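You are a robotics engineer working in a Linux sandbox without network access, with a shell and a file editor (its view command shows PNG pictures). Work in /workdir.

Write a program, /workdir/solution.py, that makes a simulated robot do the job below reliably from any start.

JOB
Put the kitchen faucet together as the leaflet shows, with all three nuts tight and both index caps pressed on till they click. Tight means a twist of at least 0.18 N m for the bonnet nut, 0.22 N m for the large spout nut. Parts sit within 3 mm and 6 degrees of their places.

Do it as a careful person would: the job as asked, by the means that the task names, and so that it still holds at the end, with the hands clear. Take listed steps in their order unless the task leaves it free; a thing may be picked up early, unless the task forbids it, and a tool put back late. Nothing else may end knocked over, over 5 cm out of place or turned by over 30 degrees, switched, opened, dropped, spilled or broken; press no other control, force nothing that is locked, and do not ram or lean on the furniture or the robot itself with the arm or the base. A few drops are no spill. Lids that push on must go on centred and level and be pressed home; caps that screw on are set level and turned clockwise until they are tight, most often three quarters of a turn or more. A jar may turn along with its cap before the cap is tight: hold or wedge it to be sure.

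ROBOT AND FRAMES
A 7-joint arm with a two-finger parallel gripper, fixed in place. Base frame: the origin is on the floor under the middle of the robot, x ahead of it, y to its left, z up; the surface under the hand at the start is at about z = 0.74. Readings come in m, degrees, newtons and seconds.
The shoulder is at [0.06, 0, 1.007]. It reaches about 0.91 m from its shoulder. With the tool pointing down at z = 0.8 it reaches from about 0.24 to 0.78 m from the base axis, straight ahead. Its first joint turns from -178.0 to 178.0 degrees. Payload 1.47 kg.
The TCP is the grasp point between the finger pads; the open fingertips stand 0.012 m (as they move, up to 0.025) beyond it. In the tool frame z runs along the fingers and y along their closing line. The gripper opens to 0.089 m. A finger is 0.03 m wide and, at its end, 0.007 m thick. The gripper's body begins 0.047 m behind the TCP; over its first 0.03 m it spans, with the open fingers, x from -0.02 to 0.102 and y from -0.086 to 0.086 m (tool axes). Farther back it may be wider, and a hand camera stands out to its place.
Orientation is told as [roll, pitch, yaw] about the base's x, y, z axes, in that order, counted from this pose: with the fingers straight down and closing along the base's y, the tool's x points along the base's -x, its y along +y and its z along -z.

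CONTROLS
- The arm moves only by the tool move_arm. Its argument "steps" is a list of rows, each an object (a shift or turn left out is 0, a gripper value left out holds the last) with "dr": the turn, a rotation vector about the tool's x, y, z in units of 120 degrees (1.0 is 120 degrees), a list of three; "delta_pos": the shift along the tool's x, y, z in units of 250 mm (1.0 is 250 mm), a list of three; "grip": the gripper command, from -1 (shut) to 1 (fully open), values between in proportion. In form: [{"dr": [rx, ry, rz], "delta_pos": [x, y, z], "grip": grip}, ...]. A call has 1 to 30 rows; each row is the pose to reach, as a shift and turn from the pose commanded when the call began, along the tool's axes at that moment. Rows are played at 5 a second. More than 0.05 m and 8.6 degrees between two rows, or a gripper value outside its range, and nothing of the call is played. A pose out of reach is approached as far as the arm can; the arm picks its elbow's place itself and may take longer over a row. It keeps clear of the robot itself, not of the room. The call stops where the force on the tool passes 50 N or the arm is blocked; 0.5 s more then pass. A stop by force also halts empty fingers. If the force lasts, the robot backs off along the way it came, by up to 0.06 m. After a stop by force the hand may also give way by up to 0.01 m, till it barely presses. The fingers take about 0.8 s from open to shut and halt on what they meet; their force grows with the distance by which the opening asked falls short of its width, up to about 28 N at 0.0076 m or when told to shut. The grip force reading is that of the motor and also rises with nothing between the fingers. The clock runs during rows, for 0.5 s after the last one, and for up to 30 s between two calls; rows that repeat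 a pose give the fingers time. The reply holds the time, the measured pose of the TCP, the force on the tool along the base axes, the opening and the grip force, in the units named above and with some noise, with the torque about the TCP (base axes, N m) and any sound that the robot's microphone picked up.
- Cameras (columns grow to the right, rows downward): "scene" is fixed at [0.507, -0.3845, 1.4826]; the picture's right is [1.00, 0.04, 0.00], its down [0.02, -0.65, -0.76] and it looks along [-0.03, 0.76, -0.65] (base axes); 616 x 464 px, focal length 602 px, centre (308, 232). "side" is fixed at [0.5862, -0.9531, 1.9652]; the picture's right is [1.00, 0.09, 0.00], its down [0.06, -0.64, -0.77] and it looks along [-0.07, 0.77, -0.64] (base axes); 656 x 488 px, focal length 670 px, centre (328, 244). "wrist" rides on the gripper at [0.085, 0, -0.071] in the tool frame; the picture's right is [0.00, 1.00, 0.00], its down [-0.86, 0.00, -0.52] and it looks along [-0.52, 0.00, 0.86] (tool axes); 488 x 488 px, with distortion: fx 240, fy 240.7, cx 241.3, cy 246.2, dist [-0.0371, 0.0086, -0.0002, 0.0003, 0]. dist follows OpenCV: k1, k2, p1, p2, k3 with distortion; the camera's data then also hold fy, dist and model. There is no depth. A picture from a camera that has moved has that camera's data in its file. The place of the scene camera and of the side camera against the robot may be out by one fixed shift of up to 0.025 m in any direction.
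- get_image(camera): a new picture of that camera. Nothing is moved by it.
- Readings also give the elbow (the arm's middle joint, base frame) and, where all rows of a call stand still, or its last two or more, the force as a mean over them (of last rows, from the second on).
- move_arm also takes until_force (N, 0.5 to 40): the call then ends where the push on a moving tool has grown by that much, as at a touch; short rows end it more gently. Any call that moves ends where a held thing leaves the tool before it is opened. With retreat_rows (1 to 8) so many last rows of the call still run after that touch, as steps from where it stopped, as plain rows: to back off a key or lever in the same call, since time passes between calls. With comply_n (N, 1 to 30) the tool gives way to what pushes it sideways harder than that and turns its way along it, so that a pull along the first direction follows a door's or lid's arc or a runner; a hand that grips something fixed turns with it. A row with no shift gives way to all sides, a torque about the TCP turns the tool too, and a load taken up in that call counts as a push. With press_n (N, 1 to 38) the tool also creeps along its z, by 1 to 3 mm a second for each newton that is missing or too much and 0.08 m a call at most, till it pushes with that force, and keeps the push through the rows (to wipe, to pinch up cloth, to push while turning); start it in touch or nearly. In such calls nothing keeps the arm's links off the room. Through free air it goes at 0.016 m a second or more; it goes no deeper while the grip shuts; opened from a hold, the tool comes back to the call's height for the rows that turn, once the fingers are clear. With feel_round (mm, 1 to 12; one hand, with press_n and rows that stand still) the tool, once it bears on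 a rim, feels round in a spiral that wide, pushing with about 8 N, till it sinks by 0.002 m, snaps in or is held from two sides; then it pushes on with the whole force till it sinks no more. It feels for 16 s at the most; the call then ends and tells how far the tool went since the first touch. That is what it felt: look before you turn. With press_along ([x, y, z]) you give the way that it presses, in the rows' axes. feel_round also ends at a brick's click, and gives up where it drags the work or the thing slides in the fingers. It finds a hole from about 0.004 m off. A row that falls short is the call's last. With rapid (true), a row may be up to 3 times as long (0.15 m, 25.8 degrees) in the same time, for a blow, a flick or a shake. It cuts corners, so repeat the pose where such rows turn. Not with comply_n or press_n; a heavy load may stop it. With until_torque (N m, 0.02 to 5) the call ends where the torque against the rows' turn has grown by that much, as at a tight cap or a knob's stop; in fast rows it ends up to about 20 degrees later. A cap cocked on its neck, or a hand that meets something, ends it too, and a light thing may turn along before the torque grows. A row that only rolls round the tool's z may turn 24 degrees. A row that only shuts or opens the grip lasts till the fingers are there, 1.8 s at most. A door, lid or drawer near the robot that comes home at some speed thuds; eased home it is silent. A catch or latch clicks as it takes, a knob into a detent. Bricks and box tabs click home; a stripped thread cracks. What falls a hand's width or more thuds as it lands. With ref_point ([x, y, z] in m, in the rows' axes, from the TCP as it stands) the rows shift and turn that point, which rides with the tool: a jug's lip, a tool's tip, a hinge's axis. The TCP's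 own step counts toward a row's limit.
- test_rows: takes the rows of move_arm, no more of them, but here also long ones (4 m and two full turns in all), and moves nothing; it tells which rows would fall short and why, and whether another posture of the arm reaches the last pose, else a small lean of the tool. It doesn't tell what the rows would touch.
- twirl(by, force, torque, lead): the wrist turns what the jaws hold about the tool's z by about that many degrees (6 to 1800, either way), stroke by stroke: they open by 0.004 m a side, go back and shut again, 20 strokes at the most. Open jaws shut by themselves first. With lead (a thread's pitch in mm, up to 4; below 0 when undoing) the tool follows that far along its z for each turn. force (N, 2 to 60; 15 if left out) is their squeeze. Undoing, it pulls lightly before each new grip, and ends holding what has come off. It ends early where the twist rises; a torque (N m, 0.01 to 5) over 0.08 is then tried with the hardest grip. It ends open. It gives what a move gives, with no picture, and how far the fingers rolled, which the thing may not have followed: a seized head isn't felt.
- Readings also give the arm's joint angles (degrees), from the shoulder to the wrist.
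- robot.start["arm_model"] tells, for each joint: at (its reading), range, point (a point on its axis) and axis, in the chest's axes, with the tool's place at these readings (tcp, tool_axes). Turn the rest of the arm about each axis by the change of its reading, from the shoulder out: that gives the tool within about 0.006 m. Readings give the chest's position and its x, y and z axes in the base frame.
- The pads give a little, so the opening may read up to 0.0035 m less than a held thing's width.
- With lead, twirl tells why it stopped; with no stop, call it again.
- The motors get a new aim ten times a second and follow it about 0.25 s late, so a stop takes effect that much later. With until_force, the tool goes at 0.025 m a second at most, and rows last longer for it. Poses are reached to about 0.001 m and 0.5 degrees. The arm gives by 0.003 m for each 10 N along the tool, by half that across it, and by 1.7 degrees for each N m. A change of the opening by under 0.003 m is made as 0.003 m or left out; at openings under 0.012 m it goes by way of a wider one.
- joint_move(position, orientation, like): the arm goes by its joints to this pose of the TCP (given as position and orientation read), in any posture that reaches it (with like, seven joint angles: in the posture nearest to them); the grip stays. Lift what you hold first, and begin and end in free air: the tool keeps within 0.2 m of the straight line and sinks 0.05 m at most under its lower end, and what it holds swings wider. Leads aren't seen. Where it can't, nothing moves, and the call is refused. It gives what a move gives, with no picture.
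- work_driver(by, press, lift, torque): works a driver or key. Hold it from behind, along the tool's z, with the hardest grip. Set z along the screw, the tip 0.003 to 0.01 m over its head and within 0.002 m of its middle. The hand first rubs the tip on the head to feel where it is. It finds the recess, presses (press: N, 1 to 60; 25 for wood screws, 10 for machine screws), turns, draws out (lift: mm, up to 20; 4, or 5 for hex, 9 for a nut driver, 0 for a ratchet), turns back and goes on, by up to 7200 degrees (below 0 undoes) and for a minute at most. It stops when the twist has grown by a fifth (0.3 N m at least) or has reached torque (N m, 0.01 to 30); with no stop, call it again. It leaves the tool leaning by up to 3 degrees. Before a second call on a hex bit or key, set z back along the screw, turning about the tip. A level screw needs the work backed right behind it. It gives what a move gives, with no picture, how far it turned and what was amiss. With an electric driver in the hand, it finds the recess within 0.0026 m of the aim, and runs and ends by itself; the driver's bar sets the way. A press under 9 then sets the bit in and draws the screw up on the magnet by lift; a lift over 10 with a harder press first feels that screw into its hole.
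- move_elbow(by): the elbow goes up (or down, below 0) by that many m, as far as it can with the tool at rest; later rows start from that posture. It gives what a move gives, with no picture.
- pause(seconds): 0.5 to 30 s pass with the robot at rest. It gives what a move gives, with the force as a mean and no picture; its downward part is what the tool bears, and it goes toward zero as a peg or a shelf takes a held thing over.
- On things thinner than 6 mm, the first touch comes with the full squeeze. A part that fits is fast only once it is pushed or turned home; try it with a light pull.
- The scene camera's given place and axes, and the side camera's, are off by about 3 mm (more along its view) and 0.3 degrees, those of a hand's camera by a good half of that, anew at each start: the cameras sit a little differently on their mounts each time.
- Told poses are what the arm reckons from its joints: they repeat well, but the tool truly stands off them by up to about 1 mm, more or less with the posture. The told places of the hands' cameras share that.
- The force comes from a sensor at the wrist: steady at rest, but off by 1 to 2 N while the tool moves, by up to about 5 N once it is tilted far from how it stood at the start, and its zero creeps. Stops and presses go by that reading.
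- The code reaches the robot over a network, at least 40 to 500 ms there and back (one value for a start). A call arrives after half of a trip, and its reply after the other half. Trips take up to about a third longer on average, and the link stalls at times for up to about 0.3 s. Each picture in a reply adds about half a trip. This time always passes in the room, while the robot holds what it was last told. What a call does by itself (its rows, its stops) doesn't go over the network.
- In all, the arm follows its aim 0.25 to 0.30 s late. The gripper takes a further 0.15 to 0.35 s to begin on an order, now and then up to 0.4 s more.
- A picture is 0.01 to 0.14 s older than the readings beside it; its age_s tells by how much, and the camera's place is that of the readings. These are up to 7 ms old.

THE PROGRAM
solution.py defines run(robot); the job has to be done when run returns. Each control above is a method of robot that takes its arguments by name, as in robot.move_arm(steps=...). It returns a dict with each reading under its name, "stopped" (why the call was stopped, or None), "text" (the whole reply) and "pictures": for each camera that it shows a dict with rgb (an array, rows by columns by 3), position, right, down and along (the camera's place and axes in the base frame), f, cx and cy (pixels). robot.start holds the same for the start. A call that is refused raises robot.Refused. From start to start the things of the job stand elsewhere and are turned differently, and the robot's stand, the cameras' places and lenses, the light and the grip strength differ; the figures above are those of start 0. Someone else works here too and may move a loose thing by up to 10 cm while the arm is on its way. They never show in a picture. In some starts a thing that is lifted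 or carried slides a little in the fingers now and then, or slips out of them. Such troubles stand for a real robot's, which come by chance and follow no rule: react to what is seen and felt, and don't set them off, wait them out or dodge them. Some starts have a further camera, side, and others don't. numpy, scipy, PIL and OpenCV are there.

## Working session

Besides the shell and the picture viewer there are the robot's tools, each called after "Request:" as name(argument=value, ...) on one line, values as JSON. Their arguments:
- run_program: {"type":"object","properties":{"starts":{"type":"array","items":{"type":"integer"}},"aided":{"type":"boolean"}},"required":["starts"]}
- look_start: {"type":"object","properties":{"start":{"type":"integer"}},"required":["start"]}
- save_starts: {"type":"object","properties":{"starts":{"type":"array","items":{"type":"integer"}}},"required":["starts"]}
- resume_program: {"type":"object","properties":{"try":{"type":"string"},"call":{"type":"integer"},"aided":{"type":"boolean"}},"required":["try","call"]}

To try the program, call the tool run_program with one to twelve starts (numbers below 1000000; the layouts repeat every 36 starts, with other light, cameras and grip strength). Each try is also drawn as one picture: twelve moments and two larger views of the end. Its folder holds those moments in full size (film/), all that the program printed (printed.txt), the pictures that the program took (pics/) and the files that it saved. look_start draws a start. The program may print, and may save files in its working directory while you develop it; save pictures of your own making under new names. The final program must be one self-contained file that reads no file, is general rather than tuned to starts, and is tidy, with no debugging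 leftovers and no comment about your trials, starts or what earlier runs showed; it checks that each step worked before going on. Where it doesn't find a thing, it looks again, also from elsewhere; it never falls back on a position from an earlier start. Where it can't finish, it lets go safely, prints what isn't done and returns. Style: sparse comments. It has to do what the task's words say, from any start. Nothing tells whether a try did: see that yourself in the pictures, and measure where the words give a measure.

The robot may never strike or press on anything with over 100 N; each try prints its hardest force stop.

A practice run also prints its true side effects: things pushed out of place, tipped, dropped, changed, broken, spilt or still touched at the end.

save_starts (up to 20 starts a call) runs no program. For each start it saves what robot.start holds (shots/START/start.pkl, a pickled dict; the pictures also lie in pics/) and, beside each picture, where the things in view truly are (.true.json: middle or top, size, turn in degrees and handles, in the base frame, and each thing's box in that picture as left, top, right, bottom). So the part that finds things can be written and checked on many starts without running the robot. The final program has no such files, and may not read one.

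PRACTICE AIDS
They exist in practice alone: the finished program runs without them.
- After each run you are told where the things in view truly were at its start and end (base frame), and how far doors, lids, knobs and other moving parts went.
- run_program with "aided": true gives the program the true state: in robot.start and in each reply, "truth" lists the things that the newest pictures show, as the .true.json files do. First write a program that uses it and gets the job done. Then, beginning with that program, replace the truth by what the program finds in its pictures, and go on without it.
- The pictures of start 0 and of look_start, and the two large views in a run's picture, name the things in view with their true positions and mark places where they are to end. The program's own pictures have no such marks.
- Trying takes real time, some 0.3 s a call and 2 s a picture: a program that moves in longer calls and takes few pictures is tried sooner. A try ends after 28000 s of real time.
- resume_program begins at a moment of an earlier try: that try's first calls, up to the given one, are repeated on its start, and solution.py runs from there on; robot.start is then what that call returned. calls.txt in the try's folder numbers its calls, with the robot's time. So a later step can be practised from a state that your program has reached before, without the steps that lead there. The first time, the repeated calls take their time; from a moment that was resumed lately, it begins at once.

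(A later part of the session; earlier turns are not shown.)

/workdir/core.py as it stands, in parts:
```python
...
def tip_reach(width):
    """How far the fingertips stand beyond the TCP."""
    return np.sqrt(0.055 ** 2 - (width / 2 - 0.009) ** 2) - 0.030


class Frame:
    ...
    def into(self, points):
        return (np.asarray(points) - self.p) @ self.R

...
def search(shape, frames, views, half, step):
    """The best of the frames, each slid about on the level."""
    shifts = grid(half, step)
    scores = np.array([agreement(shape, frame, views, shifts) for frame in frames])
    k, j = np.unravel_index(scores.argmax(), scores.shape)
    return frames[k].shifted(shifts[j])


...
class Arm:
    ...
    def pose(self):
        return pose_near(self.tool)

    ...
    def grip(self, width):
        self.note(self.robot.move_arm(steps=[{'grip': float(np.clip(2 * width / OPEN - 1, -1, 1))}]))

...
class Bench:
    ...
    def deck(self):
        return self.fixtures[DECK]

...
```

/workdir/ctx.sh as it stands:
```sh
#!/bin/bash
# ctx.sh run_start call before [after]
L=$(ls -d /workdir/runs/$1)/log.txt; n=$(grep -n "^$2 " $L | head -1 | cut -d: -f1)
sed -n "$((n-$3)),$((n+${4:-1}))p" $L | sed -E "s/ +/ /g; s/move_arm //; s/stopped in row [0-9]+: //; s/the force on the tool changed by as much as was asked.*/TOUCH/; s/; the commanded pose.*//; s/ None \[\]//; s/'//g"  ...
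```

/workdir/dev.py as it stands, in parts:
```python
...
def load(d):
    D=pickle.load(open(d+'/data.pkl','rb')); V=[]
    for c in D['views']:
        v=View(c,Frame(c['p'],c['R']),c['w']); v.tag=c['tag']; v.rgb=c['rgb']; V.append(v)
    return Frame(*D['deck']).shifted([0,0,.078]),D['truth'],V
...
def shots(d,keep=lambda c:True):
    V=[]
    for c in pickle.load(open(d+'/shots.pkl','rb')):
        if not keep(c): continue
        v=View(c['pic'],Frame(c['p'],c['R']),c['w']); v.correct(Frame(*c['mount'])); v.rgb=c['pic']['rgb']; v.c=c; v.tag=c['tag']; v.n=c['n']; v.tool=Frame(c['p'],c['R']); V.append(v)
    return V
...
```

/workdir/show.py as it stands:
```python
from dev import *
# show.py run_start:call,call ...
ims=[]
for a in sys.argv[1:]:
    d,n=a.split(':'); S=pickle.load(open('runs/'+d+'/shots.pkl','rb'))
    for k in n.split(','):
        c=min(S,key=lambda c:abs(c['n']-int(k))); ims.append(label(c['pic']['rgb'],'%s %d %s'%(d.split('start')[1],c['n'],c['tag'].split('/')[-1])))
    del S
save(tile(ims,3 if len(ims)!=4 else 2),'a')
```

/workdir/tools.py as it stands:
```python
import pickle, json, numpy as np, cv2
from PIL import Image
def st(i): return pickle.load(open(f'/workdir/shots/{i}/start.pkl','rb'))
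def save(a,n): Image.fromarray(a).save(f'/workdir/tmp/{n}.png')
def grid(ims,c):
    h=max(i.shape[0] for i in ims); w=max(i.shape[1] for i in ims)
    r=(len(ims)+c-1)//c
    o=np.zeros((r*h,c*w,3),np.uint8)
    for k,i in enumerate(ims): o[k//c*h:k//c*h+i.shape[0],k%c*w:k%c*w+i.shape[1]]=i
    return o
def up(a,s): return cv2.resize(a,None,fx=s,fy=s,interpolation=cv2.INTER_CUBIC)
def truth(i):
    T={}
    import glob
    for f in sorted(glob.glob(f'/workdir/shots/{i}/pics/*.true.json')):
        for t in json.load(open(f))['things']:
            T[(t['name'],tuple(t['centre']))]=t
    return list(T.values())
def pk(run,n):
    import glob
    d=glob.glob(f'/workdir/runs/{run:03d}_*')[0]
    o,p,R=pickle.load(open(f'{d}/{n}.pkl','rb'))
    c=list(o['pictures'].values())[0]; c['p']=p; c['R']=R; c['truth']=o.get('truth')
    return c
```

View /workdir/tmp/a.png

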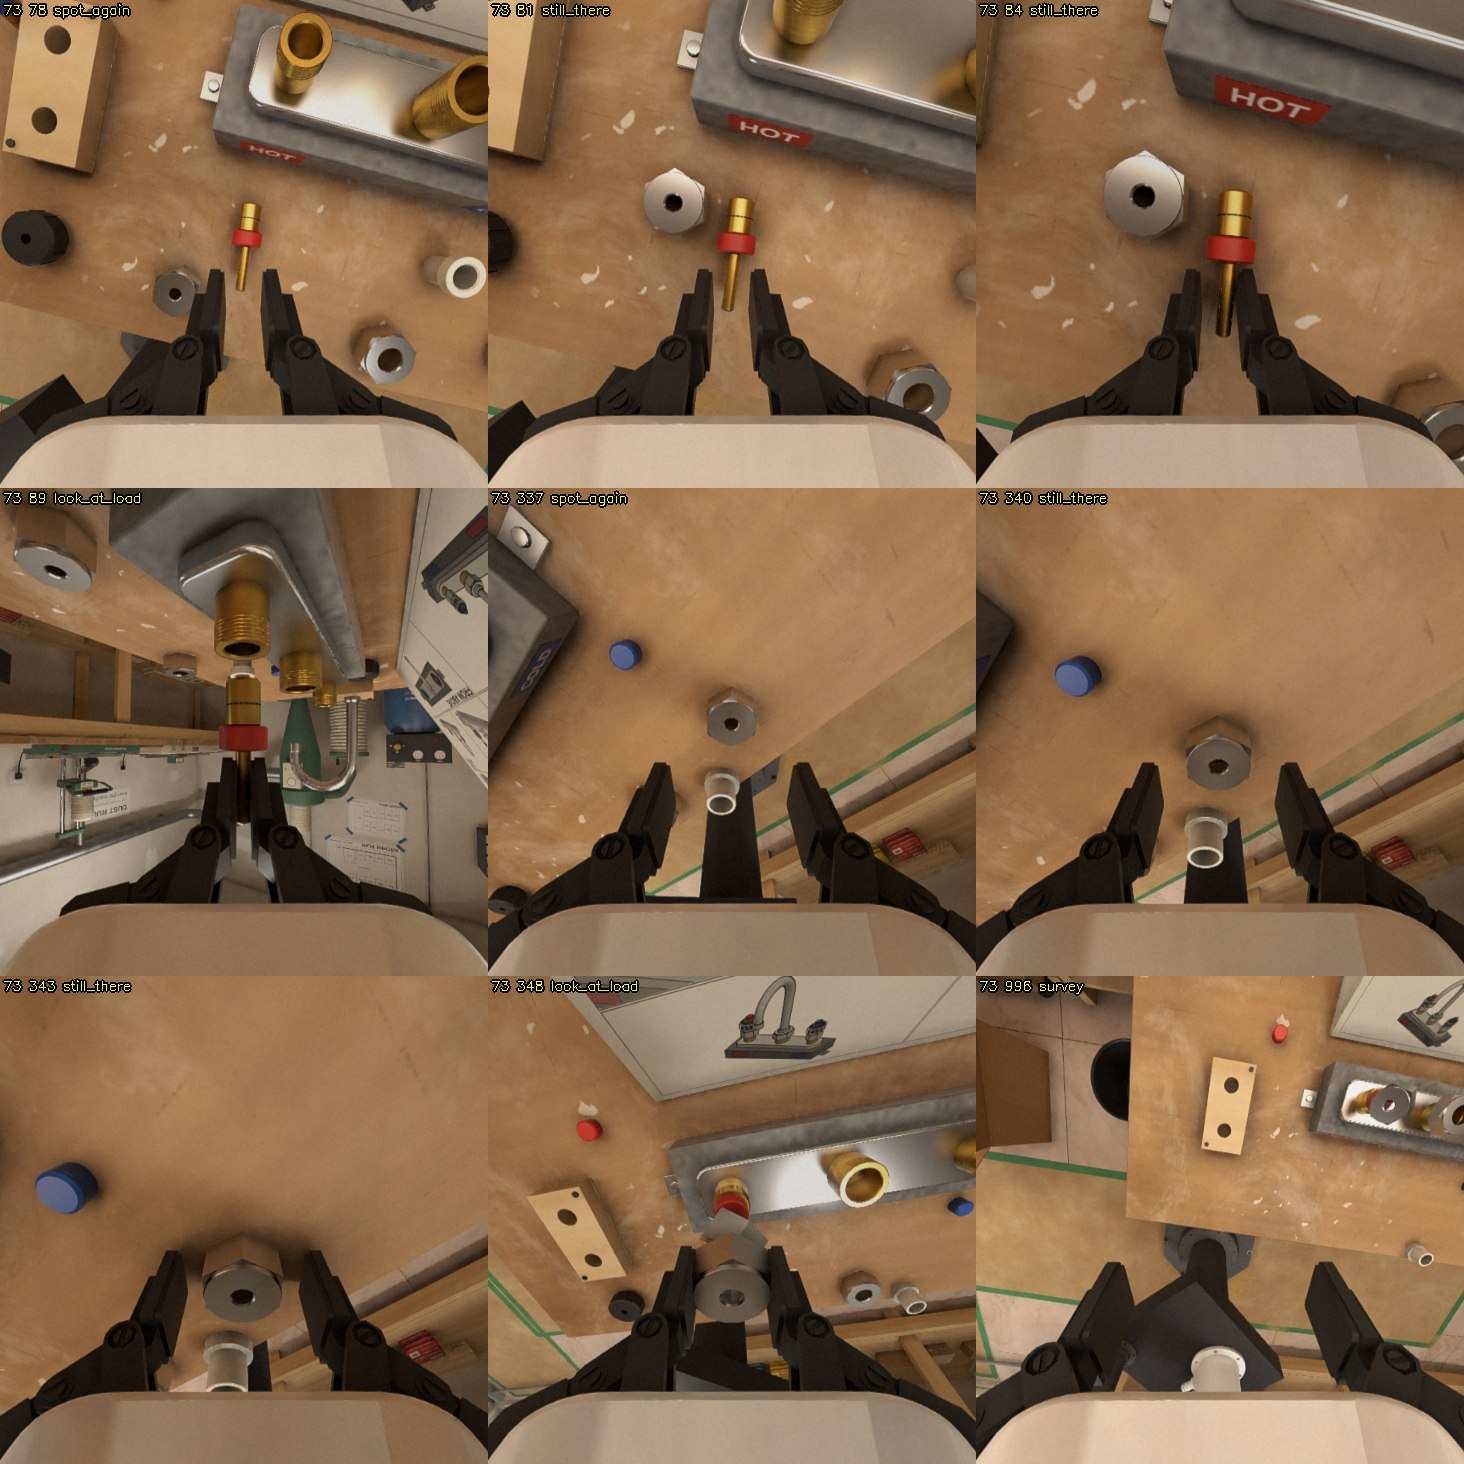

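```bash
cd /workdir && cat > t60.py <<'E'
import glob,re,numpy as np
rows=[]
for f in sorted(glob.glob('runs/*/log.txt')):
    L=open(f).read().splitlines(); grip=None; inj=False; name=None; path=0;last=None; carries=0; slips=0
    for i,l in enumerate(L):
        if l.startswith('DROP'): inj=True
        m=re.search(r'> (pick|take_spout|fit_spout) ?(.*?) #',l)
        if m: name=m.group(2) or 'spout'
        m=re.match(r'(\d+) (\w+) (\d+) (\{.*?\}) t([\d.]+) \[(.*?)\].* w ([\d.]+) (.*)',l)
        if not m: continue
        p=np.array(m.group(6).split(),float); t=float(m.group(5)); w=float(m.group(7))
        if m.group(3)=='1' and m.group(4)=='{}' and last is not None and w<lw-0.004 and w>0.004: grip=(p,t); path=0; inj=False
        elif last is not None: path+=np.linalg.norm(p-last)
        if 'left the tool' in l and grip and not inj:
            print(f.split('/')[1],name,'#'+m.group(1),'dt %.1f'%(t-grip[1]),'path %.3f'%path,'dxy %.3f'%np.linalg.norm((p-grip[0])[:2]),'dz %.3f'%(p-grip[0])[2],'thud' if 'thud' in ' '.join(L[i:i+3]) else ''); grip=None
        last=p; lw=w
E
python t60.py; grep -h SLID runs/*/printed.txt | cut -c1-90 | tail -30; ls runs | wc -l
```

```text
015_start0 large nut middle #466 dt 2.0 path 0.081 dxy 0.001 dz 0.081 
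019_start42 hot cartridge hot #39 dt 1.5 path 0.073 dxy 0.001 dz 0.073 
019_start42 cold cap cold #687 dt 5.2 path 0.335 dxy 0.188 dz 0.143 
019_start48 bushing middle #110 dt 17.8 path 0.061 dxy 0.001 dz 0.002 
019_start70 bushing middle #108 dt 0.0 path 0.000 dxy 0.000 dz 0.000 
019_start70 bushing middle #136 dt 24.7 path 0.331 dxy 0.201 dz -0.132 
019_start70 bushing middle #164 dt 24.8 path 0.339 dxy 0.219 dz -0.133 
019_start70 bushing middle #192 dt 25.4 path 0.313 dxy 0.188 dz -0.136 
019_start70 bushing middle #220 dt 25.2 path 0.323 dxy 0.201 dz -0.145 
019_start70 bushing middle #248 dt 23.8 path 0.338 dxy 0.219 dz -0.141 
019_start70 bushing middle #276 dt 24.8 path 0.309 dxy 0.188 dz -0.144 
020_start20 large nut middle #416 dt 1.4 path 0.080 dxy 0.001 dz 0.080 
020_start23 cold cap cold #633 dt 1.2 path 0.062 dxy 0.002 dz 0.062 
020_start27 bonnet nut hot #118 dt 3.8 path 0.170 dxy 0.084 dz 0.115 thud
020_start27 knob hot #604 dt 5.5 path 0.324 dxy 0.235 dz 0.143 thud
020_start27 knob cold #725 dt 11.2 path 0.289 dxy 0.209 dz 0.081 thud
021_start39 large nut middle #118 dt 1.5 path 0.071 dxy 0.001 dz 0.071 
024_start102 knob hot #557 dt 1.9 path 0.080 dxy 0.001 dz 0.080 
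024_start103 hot cartridge hot #45 dt 1.4 path 0.066 dxy 0.000 dz 0.066 
024_start103 knob hot #633 dt 3.0 path 0.142 dxy 0.060 dz 0.096 
024_start103 cold cap cold #783 dt 3.7 path 0.186 dxy 0.062 dz 0.147 thud
024_start105 hot cartridge hot #44 dt 1.7 path 0.072 dxy 0.001 dz 0.072 
024_start105 hot cartridge hot #81 dt 4.1 path 0.172 dxy 0.091 dz 0.092 thud
024_start106 knob hot #594 dt 17.5 path 0.050 dxy 0.010 dz -0.019 
024_start107 knob hot #587 dt 3.7 path 0.154 dxy 0.070 dz 0.106 
024_start107 cold cap cold #705 dt 4.8 path 0.132 dxy 0.027 dz 0.124 thud
024_start130 knob cold #623 dt 1.8 path 0.081 dxy 0.005 dz 0.080 
025_start72 large nut middle #718 dt 1.8 path 0.080 dxy 0.000 dz 0.080 
025_start75 knob cold #960 dt 23.4 path 0.133 dxy 0.007 dz -0.052 
025_start78 knob hot #998 dt 1.7 path 0.080 dxy 0.001 dz 0.080 
025_start81 large nut middle #729 dt 4.7 path 0.137 dxy 0.023 dz 0.132 
025_start82 cold cartridge cold #220 dt 1.4 path 0.078 dxy 0.000 dz 0.078 
SLID knob #579 [-0.1  0.   4. ] 3.0
SLID bonnet nut #310 [0. 0. 5.] 0.0
SLID bonnet nut #280 [ 0.1 -0.   5. ] -3.0
SLID bonnet nut #272 [-0. -0.  5.] -0.0
SLID knob #615 [0.1 0.  7. ] -3.0
SLID spout #700 [-12.3   0.1   2.1] 3.0
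SLID spout #721 [-2.6 -0.   1.6] 0.0
SLID spout #700 [-3.5  0.   2. ] 0.0
87
```

```bash
cd /workdir && cat > ev.sh <<'E'
#!/bin/bash
# ev.sh run from to : events and stops only
awk -v a=$2 -v b=$3 '{ if ($1 ~ /^[0-9]+$/) n=$1; if (n>=a && n<=b) print }' runs/$1/log.txt | grep -E "seen|!|TOUCH|changed by|> (pick|set_down|insert|still|spot|inspect)|heard|DROP" | sed -E "s/ +/ /g; s/move_arm //; s/stopped in row [0-9]+: //; s/the force on the tool changed by as much as was asked.*/TOUCH/; s/; the commanded pose.*//; s/ None \[\]//; s/'//g" | cut -c1-160
E
chmod +x ev.sh; ./ev.sh 025_start72 286 321; ./ev.sh 025_start78 259 329;  ./ev.sh 025_start75 53 134; python show.py 025_start72:314,317,320 025_start78:289,291,328 025_start75:84,86,133
```

```text
 ! sink the bonnet nut slipped out of the fingers
 > inspect #303 t509
 > pick bonnet nut hot #312 t542
 > spot_again bonnet nut #313 t547
 > still_there bonnet nut #316 t553
 > still_there bonnet nut #319 t556
 ! still_there the bonnet nut is not under the fingers
 ! pick the bushing slipped out of the fingers
 > pick bushing middle #276 t497
 > inspect #276 t497
 > spot_again bushing #287 t538
 > still_there bushing #290 t552
292 3 {until_force: 5} t554.4 [0.4831 0.451 0.7783] [ 0.3 -14.8 -38.8] F [ 0.3 0.6 -0.5] T [-0.1 0.05 -0.03] w 0.086 TOUCH
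 ! pick the fingers met something on the way to the bushing
 > pick bushing middle #311 t580
 > inspect #311 t580
 > spot_again bushing #322 t615
 > still_there bushing #325 t624
327 3 {until_force: 5} t626.8 [0.4802 0.4527 0.7734] [ 0.1 -25.1 -39.1] F [-0.2 0.3 0.8] T [-0.03 0.06 0. ] w 0.086 TOUCH
 > still_there bushing #327 t627
 ! still_there the bushing is not under the fingers
 ! insert the hot cartridge slipped out of the fingers
 > inspect #70 t128
 > pick hot cartridge hot #79 t152
 > spot_again hot cartridge #82 t168
 > still_there hot cartridge #85 t178
87 3 {until_force: 5} t180.5 [0.4159 0.4215 0.7783] [ -0.1 34. -159. ] F [ 0.2 -0.1 1.2] T [-0.07 0.06 -0.01] w 0.06 TOUCH
 ! pick the fingers met something on the way to the hot cartridge
 > inspect #106 t208
 > pick hot cartridge hot #115 t231
 > spot_again hot cartridge #118 t244
 > spot_again hot cartridge #120 t250
 > spot_again hot cartridge #123 t260
 > still_there hot cartridge #129 t279
 > still_there hot cartridge #132 t282
 ! still_there the hot cartridge is not under the fingers
```

View /workdir/tmp/a.png

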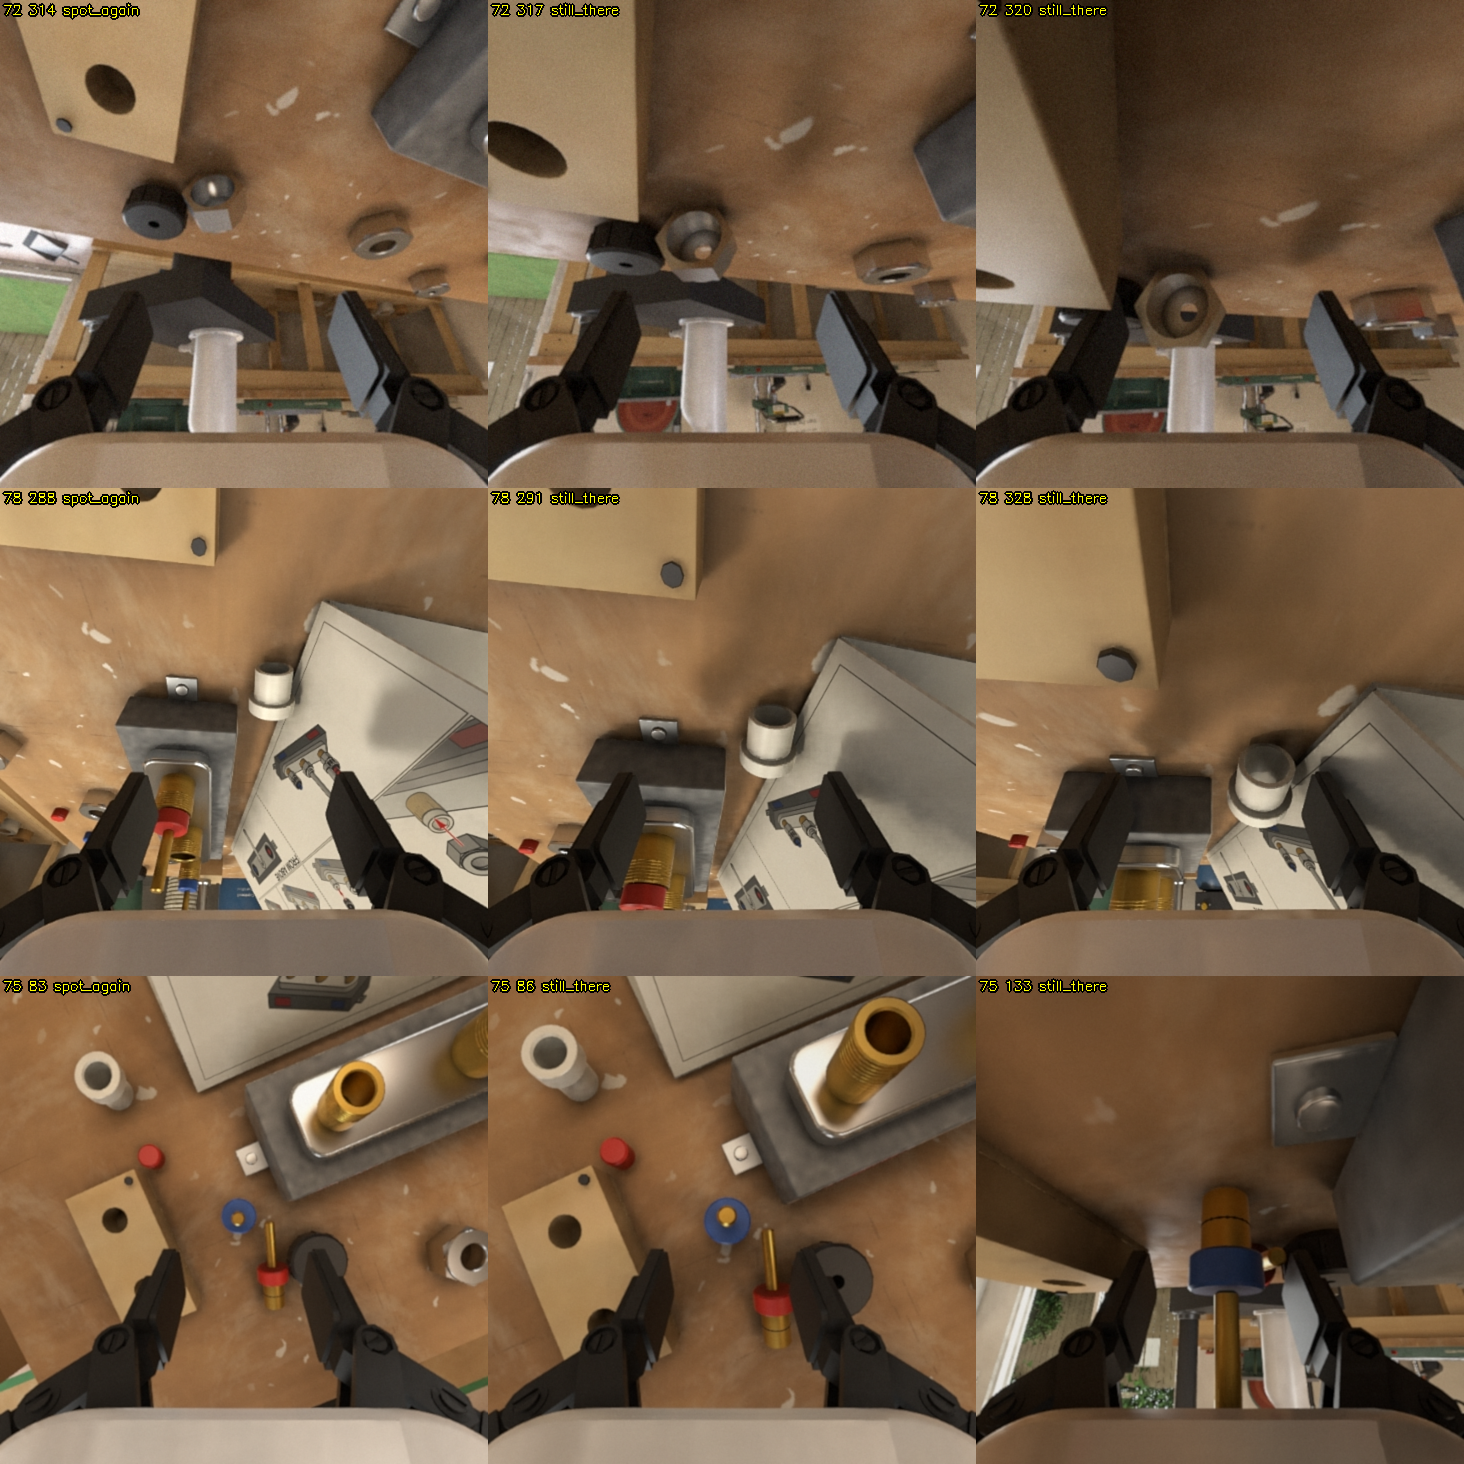

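```bash
cd /workdir && ./ctx.sh 025_start82 123 34 1 | cut -c1-150; ./ctx.sh 025_start82 151 9 0 | cut -c1-150; python - <<'E'
from dev import *
for r in ('025_start82','025_start73'):
    S=pickle.load(open('runs/'+r+'/shots.pkl','rb')); print(r,S[-1]['deck'][0]); del S
E
python show.py 025_start82:99,105,135 025_start81:104,107 025_start79:627,640 025_start84:675,700
```

```text
93 1 {} t159.4 [0.4897 0.3834 0.7694] [ -0.2 -25.4 -121.7] F [ 0.3 -0.5 0.4] T [ 0.04 0.04 -0.05] w 0.008
94 5 {} t161.8 [0.4894 0.3829 0.8485] [ -0.1 -24.9 -121.6] F [ 0.2 -0.3 -0.8] T [ 0.03 0.02 -0.04] w 0.008
 > insert hot #94 t162
95 19 {} t166.4 [0.5724 0.3144 0.9032] [ 0. 38.7 173.7] F [ 0.7 -0.2 -0.4] T [0.05 0.08 0. ] w 0.008
96 3 {} t167.6 [0.5609 0.2966 0.8942] [ -0.2 55.3 169.6] F [ 0.7 -0.1 -0.5] T [ 0.02 0.01 -0.04] w 0.008
97 get_image {camera: wrist}
 > sink #97 t168
98 2 {until_force: 6} t169.0 [0.5609 0.2965 0.8819] [ -0.1 55.2 169.7] F [ 0.8 -0.2 2.1] T [ 0.03 -0.01 0. ] w 0.008
99 3 {until_force: 2.5} t170.0 [0.5607 0.2965 0.882 ] [ 0. 55.1 169.7] F [1. 0.1 1.1] T [ 0.05 0.04 -0.01] w 0.008 TOUCH
100 10 {press_n: 26, feel_round: 3} t187.2 [0.56 0.2954 0.8818] [ -0.8 55.5 170.4] F [3.7 1.3 7.7] T [ 0.05 -0.17 -0.01] w 0.008
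101 3 {comply_n: 1.5} t188.4 [0.5572 0.2933 0.8839] [ 0.4 55.2 170.9] F [ 0.5 -0.5 -0.5] T [0.06 0.02 0.02] w 0.008
102 2 {until_force: 6} t189.4 [0.5612 0.2973 0.8818] [ -0.5 54.8 169.5] F [ 0.6 -0.5 0.1] T [0.07 0.05 0.02] w 0.008
103 3 {until_force: 2.5} t190.4 [0.5612 0.2968 0.8817] [ -0.5 54.8 169.5] F [ 0.4 -0.5 0.4] T [0.06 0.02 0. ] w 0.008 TOUCH
104 10 {press_n: 26, feel_round: 5} t201.2 [0.5658 0.2955 0.8706] [ -0.7 56.7 169. ] F [ 1.2 -0.1 -0.4] T [-0.01 -0.15 -0.03] w 0.008 it sank and bear
105 20 {press_n: 26, comply_n: 1.5} t205.8 [0.5643 0.2957 0.8677] [ -0.9 58.5 169.1] F [-2.1 -0.2 25.4] T [ 0.01 -0.33 0.06] w 0.008
106 10 {press_n: 26, feel_round: 5} t222.6 [0.562 0.2998 0.8657] [ 3.3 56.1 168.5] F [-0.1 -3.4 8.1] T [-0.12 -0.03 -0.09] w 0.008
107 20 {press_n: 26, comply_n: 1.5} t227.2 [0.5609 0.2982 0.8564] [ -0.3 57.6 165.5] F [ 0.9 -1.6 25.1] T [-0.08 -0.1 -0.03] w 0.008
108 10 {press_n: 26, feel_round: 5} t244.1 [0.5615 0.2977 0.8568] [ -1.1 55.1 166. ] F [-0.1 -5.6 4.8] T [-0.37 0.07 -0.06] w 0.008
109 20 {press_n: 26, comply_n: 1.5} t248.7 [0.5612 0.2975 0.8561] [ -1.5 56.1 165.8] F [ 1.9 -1.4 25. ] T [-0.38 -0.04 -0.06] w 0.008
 > release #109 t249
110 8 {press_n: 1, comply_n: 1} t250.9 [0.5611 0.297 0.8563] [ -1.9 55.9 165.9] F [ 1.2 -2.8 0.9] T [-0.31 0. -0.03] w 0.008
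111 1 {} t252.3 [0.5608 0.2977 0.8564] [ -3.7 56. 164.5] F [ 1. -0.6 0.6] T [0.09 0.08 0.01] w 0.024
112 3 {} t253.5 [0.5607 0.2976 0.9045] [ -0.2 55.9 167.4] F [ 0.9 -0.5 0.1] T [0.06 0.04 0. ] w 0.024
 > press_home hot cartridge #112 t254
113 1 {} t254.9 [0.5608 0.2975 0.9044] [ -0.3 55.9 167.4] F [ 0.8 -0.4 0. ] T [ 0.05 0.04 -0.01] w 0.0
114 move_elbow 0 {by: 0.0762048407213185} t256.7 [0.5608 0.2985 0.9051] [ 0. 55.7 167.7] F [ 0.7 -0.4 0.1] T [ 0.06 0.03 -0.02] w 0.0
115 2 {} t257.9 [0.5667 0.3018 0.9094] [ 0.2 46.1 170.7] F [ 0.7 -0.2 0.1] T [ 0.03 0.05 -0.03] w 0.0
116 13 {} t261.1 [0.5741 0.2943 0.9196] [ -0.3 -0.2 -150.3] F [ 0. -0.2 0. ] T [0.05 0. 0. ] w 0.0
117 3 {until_force: 6} t262.8 [0.5735 0.294 0.8971] [ 0.4 0.2 -149.8] F [-0.1 -0.4 0.2] T [ 0.07 -0.02 -0.01] w 0.0
118 2 {until_force: 3} t263.9 [0.5736 0.2947 0.8923] [ 0.2 0. -149.8] F [0.5 0.1 0.8] T [0.05 0.05 0. ] w 0.0 TOUCH
119 14 {press_n: 16, comply_n: 2} t267.3 [0.5737 0.294 0.8919] [ 0.2 1. -149.9] F [-0.4 -0.2 15. ] T [ 0.07 -0.06 0.01] w 0.0
120 14 {press_n: 26, comply_n: 2} t270.7 [0.573 0.2937 0.8918] [ 0. 1.5 -149.9] F [ 0. -0.2 25.5] T [ 0.08 -0.02 -0.01] w 0.0
121 14 {press_n: 38, comply_n: 2} t274.1 [0.5727 0.2935 0.8917] [ 0. 2.4 -149.9] F [ 1.4 0.4 36.9] T [ 0.08 0. -0.01] w 0.0
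122 6 {} t275.9 [0.5727 0.2935 0.8917] [ 0. 2.5 -149.9] F [-1.1 -1.1 41.4] T [0.07 0.04 0. ] w 0.0
123 3 {} t277.1 [0.5667 0.2908 0.8931] [ 0.3 -2.2 -149.9] F [ 1.5 -0.1 3.2] T [ 0.08 -0.05 -0.01] w 0.0
 ! press_home the hot cartridge is not home
 > press_home hot cartridge #142 t301
143 1 {} t305.8 [0.7733 0.0782 1.0392] [ 0.2 20. -140.8] F [-0.1 -0.3 0. ] T [ 0.05 -0.03 0. ] w 0.0
144 8 {} t308.2 [0.5729 0.2939 0.9196] [ 0. 0.1 -149.8] F [-0.1 -0.2 -0.1] T [ 0.05 -0.02 -0.01] w 0.0
145 3 {until_force: 6} t309.9 [0.5741 0.294 0.8978] [ -0.1 0.1 -149.9] F [ 0.1 -0.4 0. ] T [0.08 0.03 0. ] w 0.0
146 2 {until_force: 3} t311.0 [0.574 0.294 0.8924] [ -0.1 0.1 -149.9] F [ 0. -0.2 0.3] T [0.02 0.03 0. ] w 0.0 TOUCH
147 14 {press_n: 16, comply_n: 2} t314.4 [0.5762 0.2956 0.892 ] [ -0.1 1.1 -149.9] F [-0.5 -0.9 15.8] T [0.04 0.06 0.01] w 0.0
148 14 {press_n: 26, comply_n: 2} t317.8 [0.5757 0.2952 0.8919] [ -0.1 1.5 -149.8] F [-0.4 -0.8 24.9] T [ 0.1 0.03 -0.02] w 0.0
149 14 {press_n: 38, comply_n: 2} t321.2 [0.5754 0.295 0.8918] [ -0.2 2.1 -149.8] F [ 0.6 -0.4 37.6] T [0.09 0.01 0.01] w 0.0
150 6 {} t323.0 [0.5754 0.295 0.8918] [ -0.2 2.1 -149.8] F [-0.8 -1.3 40.7] T [0.07 0.06 0. ] w 0.0
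151 3 {} t324.2 [0.5675 0.2907 0.893 ] [ 0. -2.1 -149.8] F [0.9 0.6 3. ] T [ 0.06 -0.04 0. ] w 0.0
025_start82 [0.6474 0.2235 0.8152]
025_start73 [0.6124 0.2591 0.8189]
```

```bash
cd /workdir && cat > t61.py <<'E'
from dev import *
import re,gc
for d in sorted(glob.glob('runs/02[0-5]_*')):
    try: S=pickle.load(open(d+'/shots.pkl','rb'))
    except Exception: continue
    L=open(d+'/log.txt').read().splitlines(); raw={}
    for l in L:
        m=re.match(r'(\d+) (\w+) (\d+) (\{.*?\}) t([\d.]+) \[(.*?)\]',l)
        if m: raw[int(m.group(1))]=np.array(m.group(6).split(),float)
    c=[c for c in S if c['n']-1 in raw][-1]; off=c['p']-raw[c['n']-1]
    zs=[];on=False
    for l in L:
        if '> press_home' in l: on='cartridge' in l
        if on and 'press_n\': 26' in l: zs.append(float(re.search(r't[\d.]+ \[(.*?)\]',l).group(1).split()[2])); on=False
    dz=S[-1]['deck'][0][2]
    print(d[5:],'deck %.4f off %.4f'%(dz,off[2]),'mount',(S[-1]['mount'][0]*1e3).round(1),'touch',zs[:2],'proud',[round((z+off[2]-tip_reach(0)-dz-.05)*1e3,1) for z in zs[:2]])
    del S,c; gc.collect()
E
python t61.py
```

```text
020_start17 deck 0.8179 off -0.0001 mount [ 2.2 -2.2 -2.6] touch [0.8922, 0.892] proud [np.float64(-0.1), np.float64(-0.3)]
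020_start19 deck 0.8185 off 0.0001 mount [0.8 1.3 3. ] touch [0.8921, 0.8931] proud [np.float64(-0.6), np.float64(0.4)]
020_start20 deck 0.8192 off -0.0000 mount [-1.   1.1 -1.8] touch [0.8926, 0.8955] proud [np.float64(-0.9), np.float64(2.0)]
020_start21 deck 0.8194 off 0.0001 mount [ 1.6 -1.1 -1.5] touch [0.8924, 0.8925] proud [np.float64(-1.2), np.float64(-1.1)]
020_start22 deck 0.8181 off -0.0001 mount [0.2 1.2 0.3] touch [] proud []
020_start23 deck 0.8184 off -0.0002 mount [ 0.7  0.3 -2.9] touch [0.8923, 0.8934] proud [np.float64(-0.6), np.float64(0.5)]
020_start24 deck 0.8180 off 0.0001 mount [-0.1 -0.2  0. ] touch [0.8921, 0.8923] proud [np.float64(-0.1), np.float64(0.1)]
020_start25 deck 0.8185 off -0.0001 mount [ 0.8 -0.3 -0. ] touch [0.8915, 0.8914] proud [np.float64(-1.3), np.float64(-1.4)]
020_start26 deck 0.8185 off 0.0000 mount [ 0.2  1.4 -3.3] touch [0.8915, 0.8943] proud [np.float64(-1.2), np.float64(1.6)]
020_start27 deck 0.8188 off 0.0000 mount [-0.1 -0.  -3.3] touch [0.892, 0.892] proud [np.float64(-1.0), np.float64(-1.0)]
020_start28 deck 0.8186 off -0.0001 mount [ 2.  -0.9  1.5] touch [0.8924, 0.893] proud [np.float64(-0.5), np.float64(0.1)]
020_start77 deck 0.8184 off 0.0000 mount [-0.5  1.1 -2.2] touch [0.8918, 0.8918] proud [np.float64(-0.8), np.float64(-0.8)]
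021_start36 deck 0.8171 off -0.0000 mount [1.4 0.7 0.7] touch [] proud []
021_start38 deck 0.8185 off 0.0000 mount [-0.4  0.1  0.7] touch [] proud []
021_start39 deck 0.8193 off 0.0001 mount [ 0.1 -0.2 -0.9] touch [] proud []
021_start42 deck 0.8193 off 0.0000 mount [-1.2  0.4  2.7] touch [] proud []
021_start46 deck 0.8185 off -0.0000 mount [-0.1  1.3 -0. ] touch [] proud []
021_start48 deck 0.8168 off 0.0001 mount [ 2.  -0.6 -2.5] touch [] proud []
021_start50 deck 0.8183 off -0.0000 mount [ 1.2  0.3 -4.2] touch [] proud []
021_start57 deck 0.8183 off -0.0001 mount [-0.8 -1.1 -2.5] touch [] proud []
021_start61 deck 0.8181 off -0.0001 mount [-1.1  1.5 -0.4] touch [] proud []
021_start65 deck 0.8188 off -0.0000 mount [ 1.2 -1.1  1.5] touch [] proud []
022_start21 deck 0.8195 off 0.0000 mount [ 1.5 -0.9 -1.6] touch [] proud []Traceback (most recent call last):
  File "/workdir/t61.py", line 15, in <module>
    dz=S[-1]['deck'][0][2]
       ~~~~~~~~~~~~~^^^
TypeError: 'NoneType' object is not subscriptable
```

View /workdir/tmp/a.png

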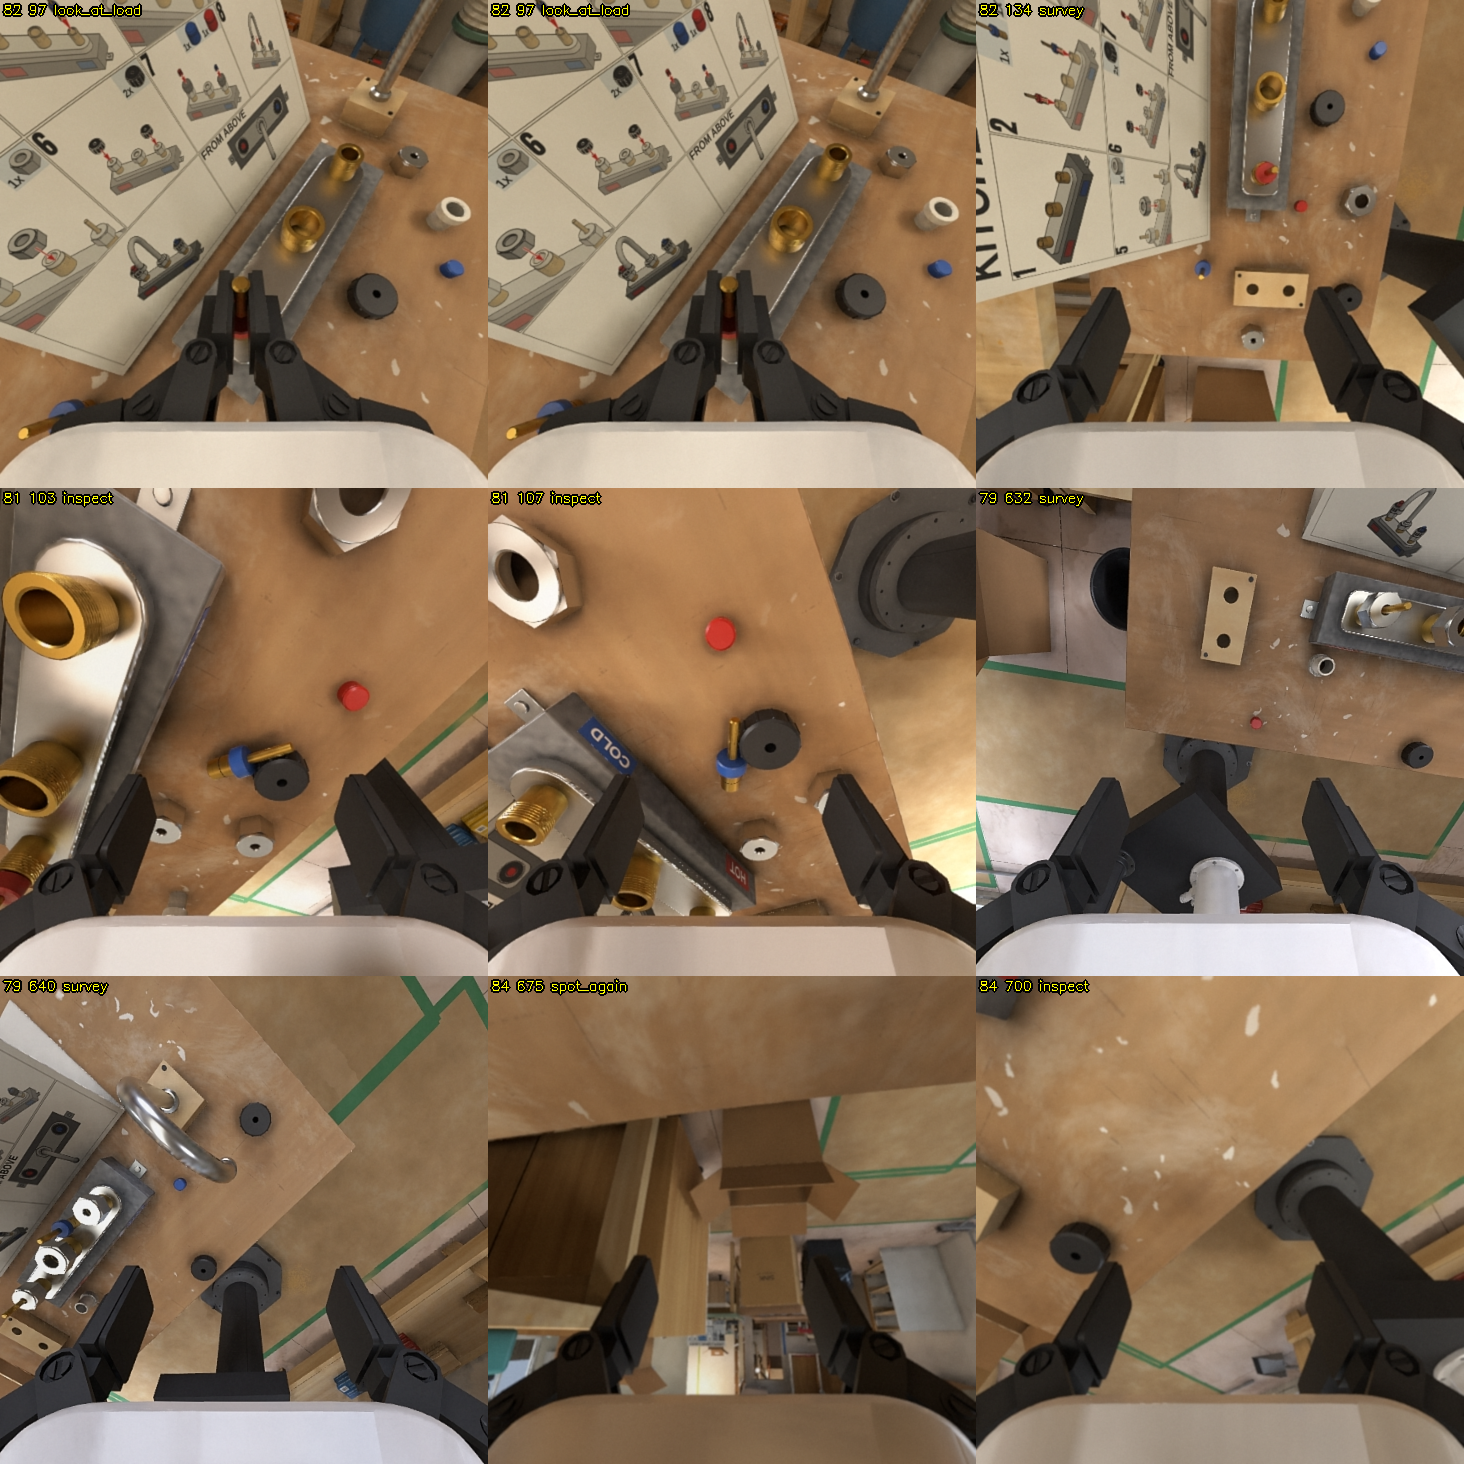

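```bash
cd /workdir && sed -i "s/runs\/02\[0-5\]_\*/runs\/02[45]_*/; s/round((z+off\[2\]-tip_reach(0)-dz-.05)\*1e3,1)/float(round((z+off[2]-tip_reach(0)-dz-.05)*1e3,1))/" t61.py && python t61.py
```

```text
024_start101 deck 0.8186 off 0.0000 mount [-0.5  0.7 -2.3] touch [0.8912, 0.8911] proud [-1.6, -1.7]
024_start102 deck 0.8183 off -0.0000 mount [ 0.5  1.7 -0.6] touch [0.8919, 0.8919] proud [-0.7, -0.7]
024_start103 deck 0.8184 off -0.0000 mount [-0.8  0.6 -2.1] touch [0.892, 0.8946] proud [-0.7, 1.9]
024_start104 deck 0.8176 off -0.0001 mount [-0.1 -1.5 -0.2] touch [0.8923, 0.8925] proud [0.4, 0.6]
024_start105 deck 0.8203 off 0.0001 mount [-0.3  0.2  0.3] touch [0.8934, 0.8937] proud [-1.0, -0.7]
024_start106 deck 0.8165 off -0.0001 mount [ 1.9 -2.3 -0.2] touch [0.892, 0.8918] proud [1.1, 0.9]
024_start107 deck 0.8191 off -0.0000 mount [ 1.1 -0.3 -1.4] touch [0.8924, 0.8932] proud [-0.9, -0.1]
024_start112 deck 0.8194 off 0.0001 mount [ 1.1  0.1 -0.6] touch [0.8918, 0.8919] proud [-1.8, -1.7]
024_start113 deck 0.8189 off 0.0001 mount [ 0.8 -1.  -0.7] touch [0.8922, 0.8921] proud [-0.9, -1.0]
024_start116 deck 0.8190 off -0.0000 mount [ 0.8 -1.  -3.8] touch [0.8925, 0.8924] proud [-0.8, -0.9]
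024_start125 deck 0.8190 off 0.0000 mount [ 0.4 -0.4 -2.9] touch [0.8927, 0.8924] proud [-0.6, -0.9]
024_start130 deck 0.8184 off 0.0001 mount [-0.1  0.2 -0.3] touch [0.8923, 0.893] proud [-0.2, 0.5]
025_start72 deck 0.8194 off 0.0000 mount [ 0.3 -1.  -1.4] touch [] proud []
025_start73 deck 0.8189 off 0.0001 mount [-0.9 -0.3 -4.3] touch [0.8922, 0.8919] proud [-0.9, -1.2]
025_start75 deck 0.8186 off 0.0001 mount [-0.3 -0.7  4. ] touch [0.8938] proud [1.0]
025_start78 deck 0.8185 off 0.0000 mount [ 0.   0.2 -1. ] touch [0.8927, 0.8921] proud [-0.0, -0.6]
025_start79 deck 0.8176 off -0.0002 mount [ 0.6 -1.7 -2.6] touch [0.8919] proud [-0.1]
025_start81 deck 0.8196 off 0.0001 mount [-1.2  1.   0. ] touch [0.8921] proud [-1.7]
025_start82 deck 0.8152 off 0.0000 mount [ 1.4 -2.9 -0.7] touch [0.8918, 0.8919] proud [2.4, 2.5]
025_start84 deck 0.8187 off -0.0001 mount [-0.8  0.4 -2.4] touch [0.8922, 0.8925] proud [-0.9, -0.6]
```

```bash
cd /workdir && cat > t62.py <<'E'
from dev import *
import re,gc
for d in sorted(glob.glob('runs/025_*')):
    S=pickle.load(open(d+'/shots.pkl','rb')); deck=Frame(*S[-1]['deck'])
    for l in open(d+'/log.txt'):
        m=re.match(r'DROP (.*) #(\d+)',l)
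        if not m: continue
        n=int(m.group(2)); name=m.group(1)
        before=[c for c in S if c['n']<=n and c['truth']]; after=[c for c in S if n<c['n']<n+22 and c['truth']]
        if not before: continue
        key={'bushing':'spout bushing','large nut':'large spout nut','knob':'faucet knob','hot cap':'hot index cap','cold cap':'cold index cap'}.get(name,name)
        old=[np.array(t['centre']) for c in before[-25:] for t in c['truth'] if t['name']==key]
        new={tuple(t['centre']):t for c in after for t in c['truth'] if t['name']==key and all(np.linalg.norm(o-t['centre'])>.003 for o in old)}
        print(d[-2:],n,name,[((deck.into(k)*1e3+[0,0,78]).round().astype(int).tolist(),t['tilt']) for k,t in list(new.items())[-1:]])
    del S; gc.collect()
E
python t62.py; grep -h -A14 dropped runs/021*/printed.txt | grep -v dropped | grep '\[' | grep -v skip | awk '{$1=$1};1' | tr '\n' ';' | cut -c1-4500
```

```text
72 51 hot cartridge [([95, -127, -726], 81)]
72 163 cold cartridge [([61, -15, 86], 0)]
72 281 bonnet nut [([-218, -123, 17], 90)]
72 444 bonnet nut [([102, 2, 85], 0)]
73 44 hot cartridge [([-103, -126, 14], 81)]
73 114 cold cartridge [([-233, -11, 22], 66)]
73 183 bushing [([77, -106, 95], 1)]
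73 287 bonnet nut []
73 606 bonnet nut []
73 987 knob []
73 1307 knob []
73 1416 cold cap []
75 49 hot cartridge [([-183, -91, 14], 81)]
75 219 cold cartridge []
75 250 bushing [([-181, 111, 18], 180)]
75 872 knob [([101, -130, 11], 180)]
75 974 cold cap [([30, -140, 8], 89)]
78 45 hot cartridge [([-111, -143, 15], 81)]
78 186 cold cartridge [([-132, -96, 15], 81)]
78 255 bushing [([-178, 67, 15], 80)]
78 416 bonnet nut [([-140, -91, 12], 0)]
78 763 large nut [([24, -113, 11], 0)]
78 960 knob [([-205, -19, 12], 180)]
78 1098 knob [([359, -163, 22], 90)]
79 73 cold cartridge [([46, 17, 87], 0)]
79 188 bushing [([-122, -74, 16], 180)]
79 418 bonnet nut [([210, -94, 12], 0)]
81 52 hot cartridge [([-99, 0, 89], 2)]
81 80 cold cartridge [([46, -122, 13], 81)]
81 199 bushing [([-209, -102, 14], 180)]
81 467 bonnet nut [([103, 1, 84], 0)]
81 922 knob [([-185, -56, 10], 0)]
81 987 hot cap [([-197, -182, 5], 180)]
82 53 hot cartridge [([-216, -20, 18], 81)]
82 261 cold cartridge [([-202, -61, 16], 90)]
82 419 bushing [([149, -137, 99], 0)]
82 537 bonnet nut []
84 78 cold cartridge [([-300, -226, 14], 81)]
84 176 bushing []
84 368 bonnet nut [([155, -79, 17], 90)]
84 627 large nut [([-7, 1, 87], 31)]
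84 856 knob [([-258, -163, 90], 0)]
84 975 knob [([1884, -1826, -719], 90)]
84 1219 hot cap [([-102, 1, 125], 0)]
hot cartridge [-97. 57. 46.] 118;faucet knob [-259. -156. 13.] 0;cold cartridge [62. 63. 16.] 81;faucet knob [ 118. -110. 13.] 0;spout bushing [ 44. -124. 17.] 0;hot cartridge [-227. 98. 13.] 81;faucet knob [-250. 70. 21.] 90;cold cartridge [-327. 23. 14.] 81;faucet knob [ 102. -147. 11.] 0;spout bushing [-166. 57. 14.] 80;bonnet nut [ 17. -137. 17.] 90;hot index cap [-348. -93. 6.] 0;bonnet nut [ 210. -108. 11.] 0;cold index cap [ 67. -65. 6.] 0;large spout nut [100. -84. 10.] 0;seat=job.plan.port_pose(part,job.in_hand,port)[0]; job.travel(moved(seat,UP*(f.entry-f.seat+.015)));hot cartridge [-286. -345. -726.] 81;faucet knob [-71. -71. 25.] 64;cold cartridge [-132. -135. 14.] 81;faucet knob [ 285. -157. 11.] 0;spout bushing [-199. 1. 15.] 0;bonnet nut [ 262. -107. 11.] 0;hot index cap [1329. -135. -732.] 89;bonnet nut [-88. -97. 11.] 0;cold index cap [125. -90. 6.] 0;large spout nut [-18. -68. 22.] 90;hot cartridge [-195. -72. 14.] 81;faucet knob [-291. -171. 11.] 0;cold cartridge [-13. 64. 14.] 81;faucet knob [ 4. -98. 11.] 0;spout bushing [ 150. -136. 15.] 0;bonnet nut [-373. -15. 11.] 0;hot index cap [-141. -76. 6.] 0;bonnet nut [214. -71. 11.] 0;cold index cap [ 90. -166. 6.] 0;large spout nut [-128. -167. 10.] 0;hot cartridge [-106. -113. 16.] 81;faucet knob [-181. -118. 23.] 90;cold cartridge [-336. -68. 16.] 81;faucet knob [262. -97. 13.] 0;spout bushing [-74. -70. 16.] 80;bonnet nut [43. 63. 19.] 90;hot index cap [-213. -7. 10.] 90;bonnet nut [ 189. -135. 13.] 0;cold index cap [186. -79. 10.] 88;large spout nut [ -45. -224. 12.] 180;hot cartridge [-291. 94. 13.] 90;faucet knob [-308. -146. 22.] 90;cold cartridge [-172. 72. 15.] 81;faucet knob [ 92. -128.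 12.] 0;spout bushing [ 140. -115. 16.] 0;bonnet nut [ 18. -134. 18.] 90;hot index cap [-267. -110. 7.] 0;bonnet nut [-151. -86. 12.] 0;cold index cap [ 319. -211. 9.] 89;large spout nut [-25. -91. 11.] 0;hot cartridge [-192. -20. 13.] 90;faucet knob [-233. 58. 12.] 0;cold cartridge [-191. -56. 14.] 81;faucet knob [ 255. -181. 22.] 90;spout bushing [ -45. -67. -724.] 180;bonnet nut [ 10. -67. 18.] 90;hot index cap [ -48. -164. 7.] 0;bonnet nut [80. 65. 18.] 90;cold index cap [168. -63. 7.] 0;large spout nut [ 11. -135. 11.] 0;seat=job.plan.port_pose(part,job.in_hand,port)[0]; job.travel(moved(seat,UP*(f.entry-f.seat+.015)));seat=job.plan.port_pose(part,job.in_hand,port)[0]; job.travel(moved(seat,UP*(f.entry-f.seat+.015)));
```

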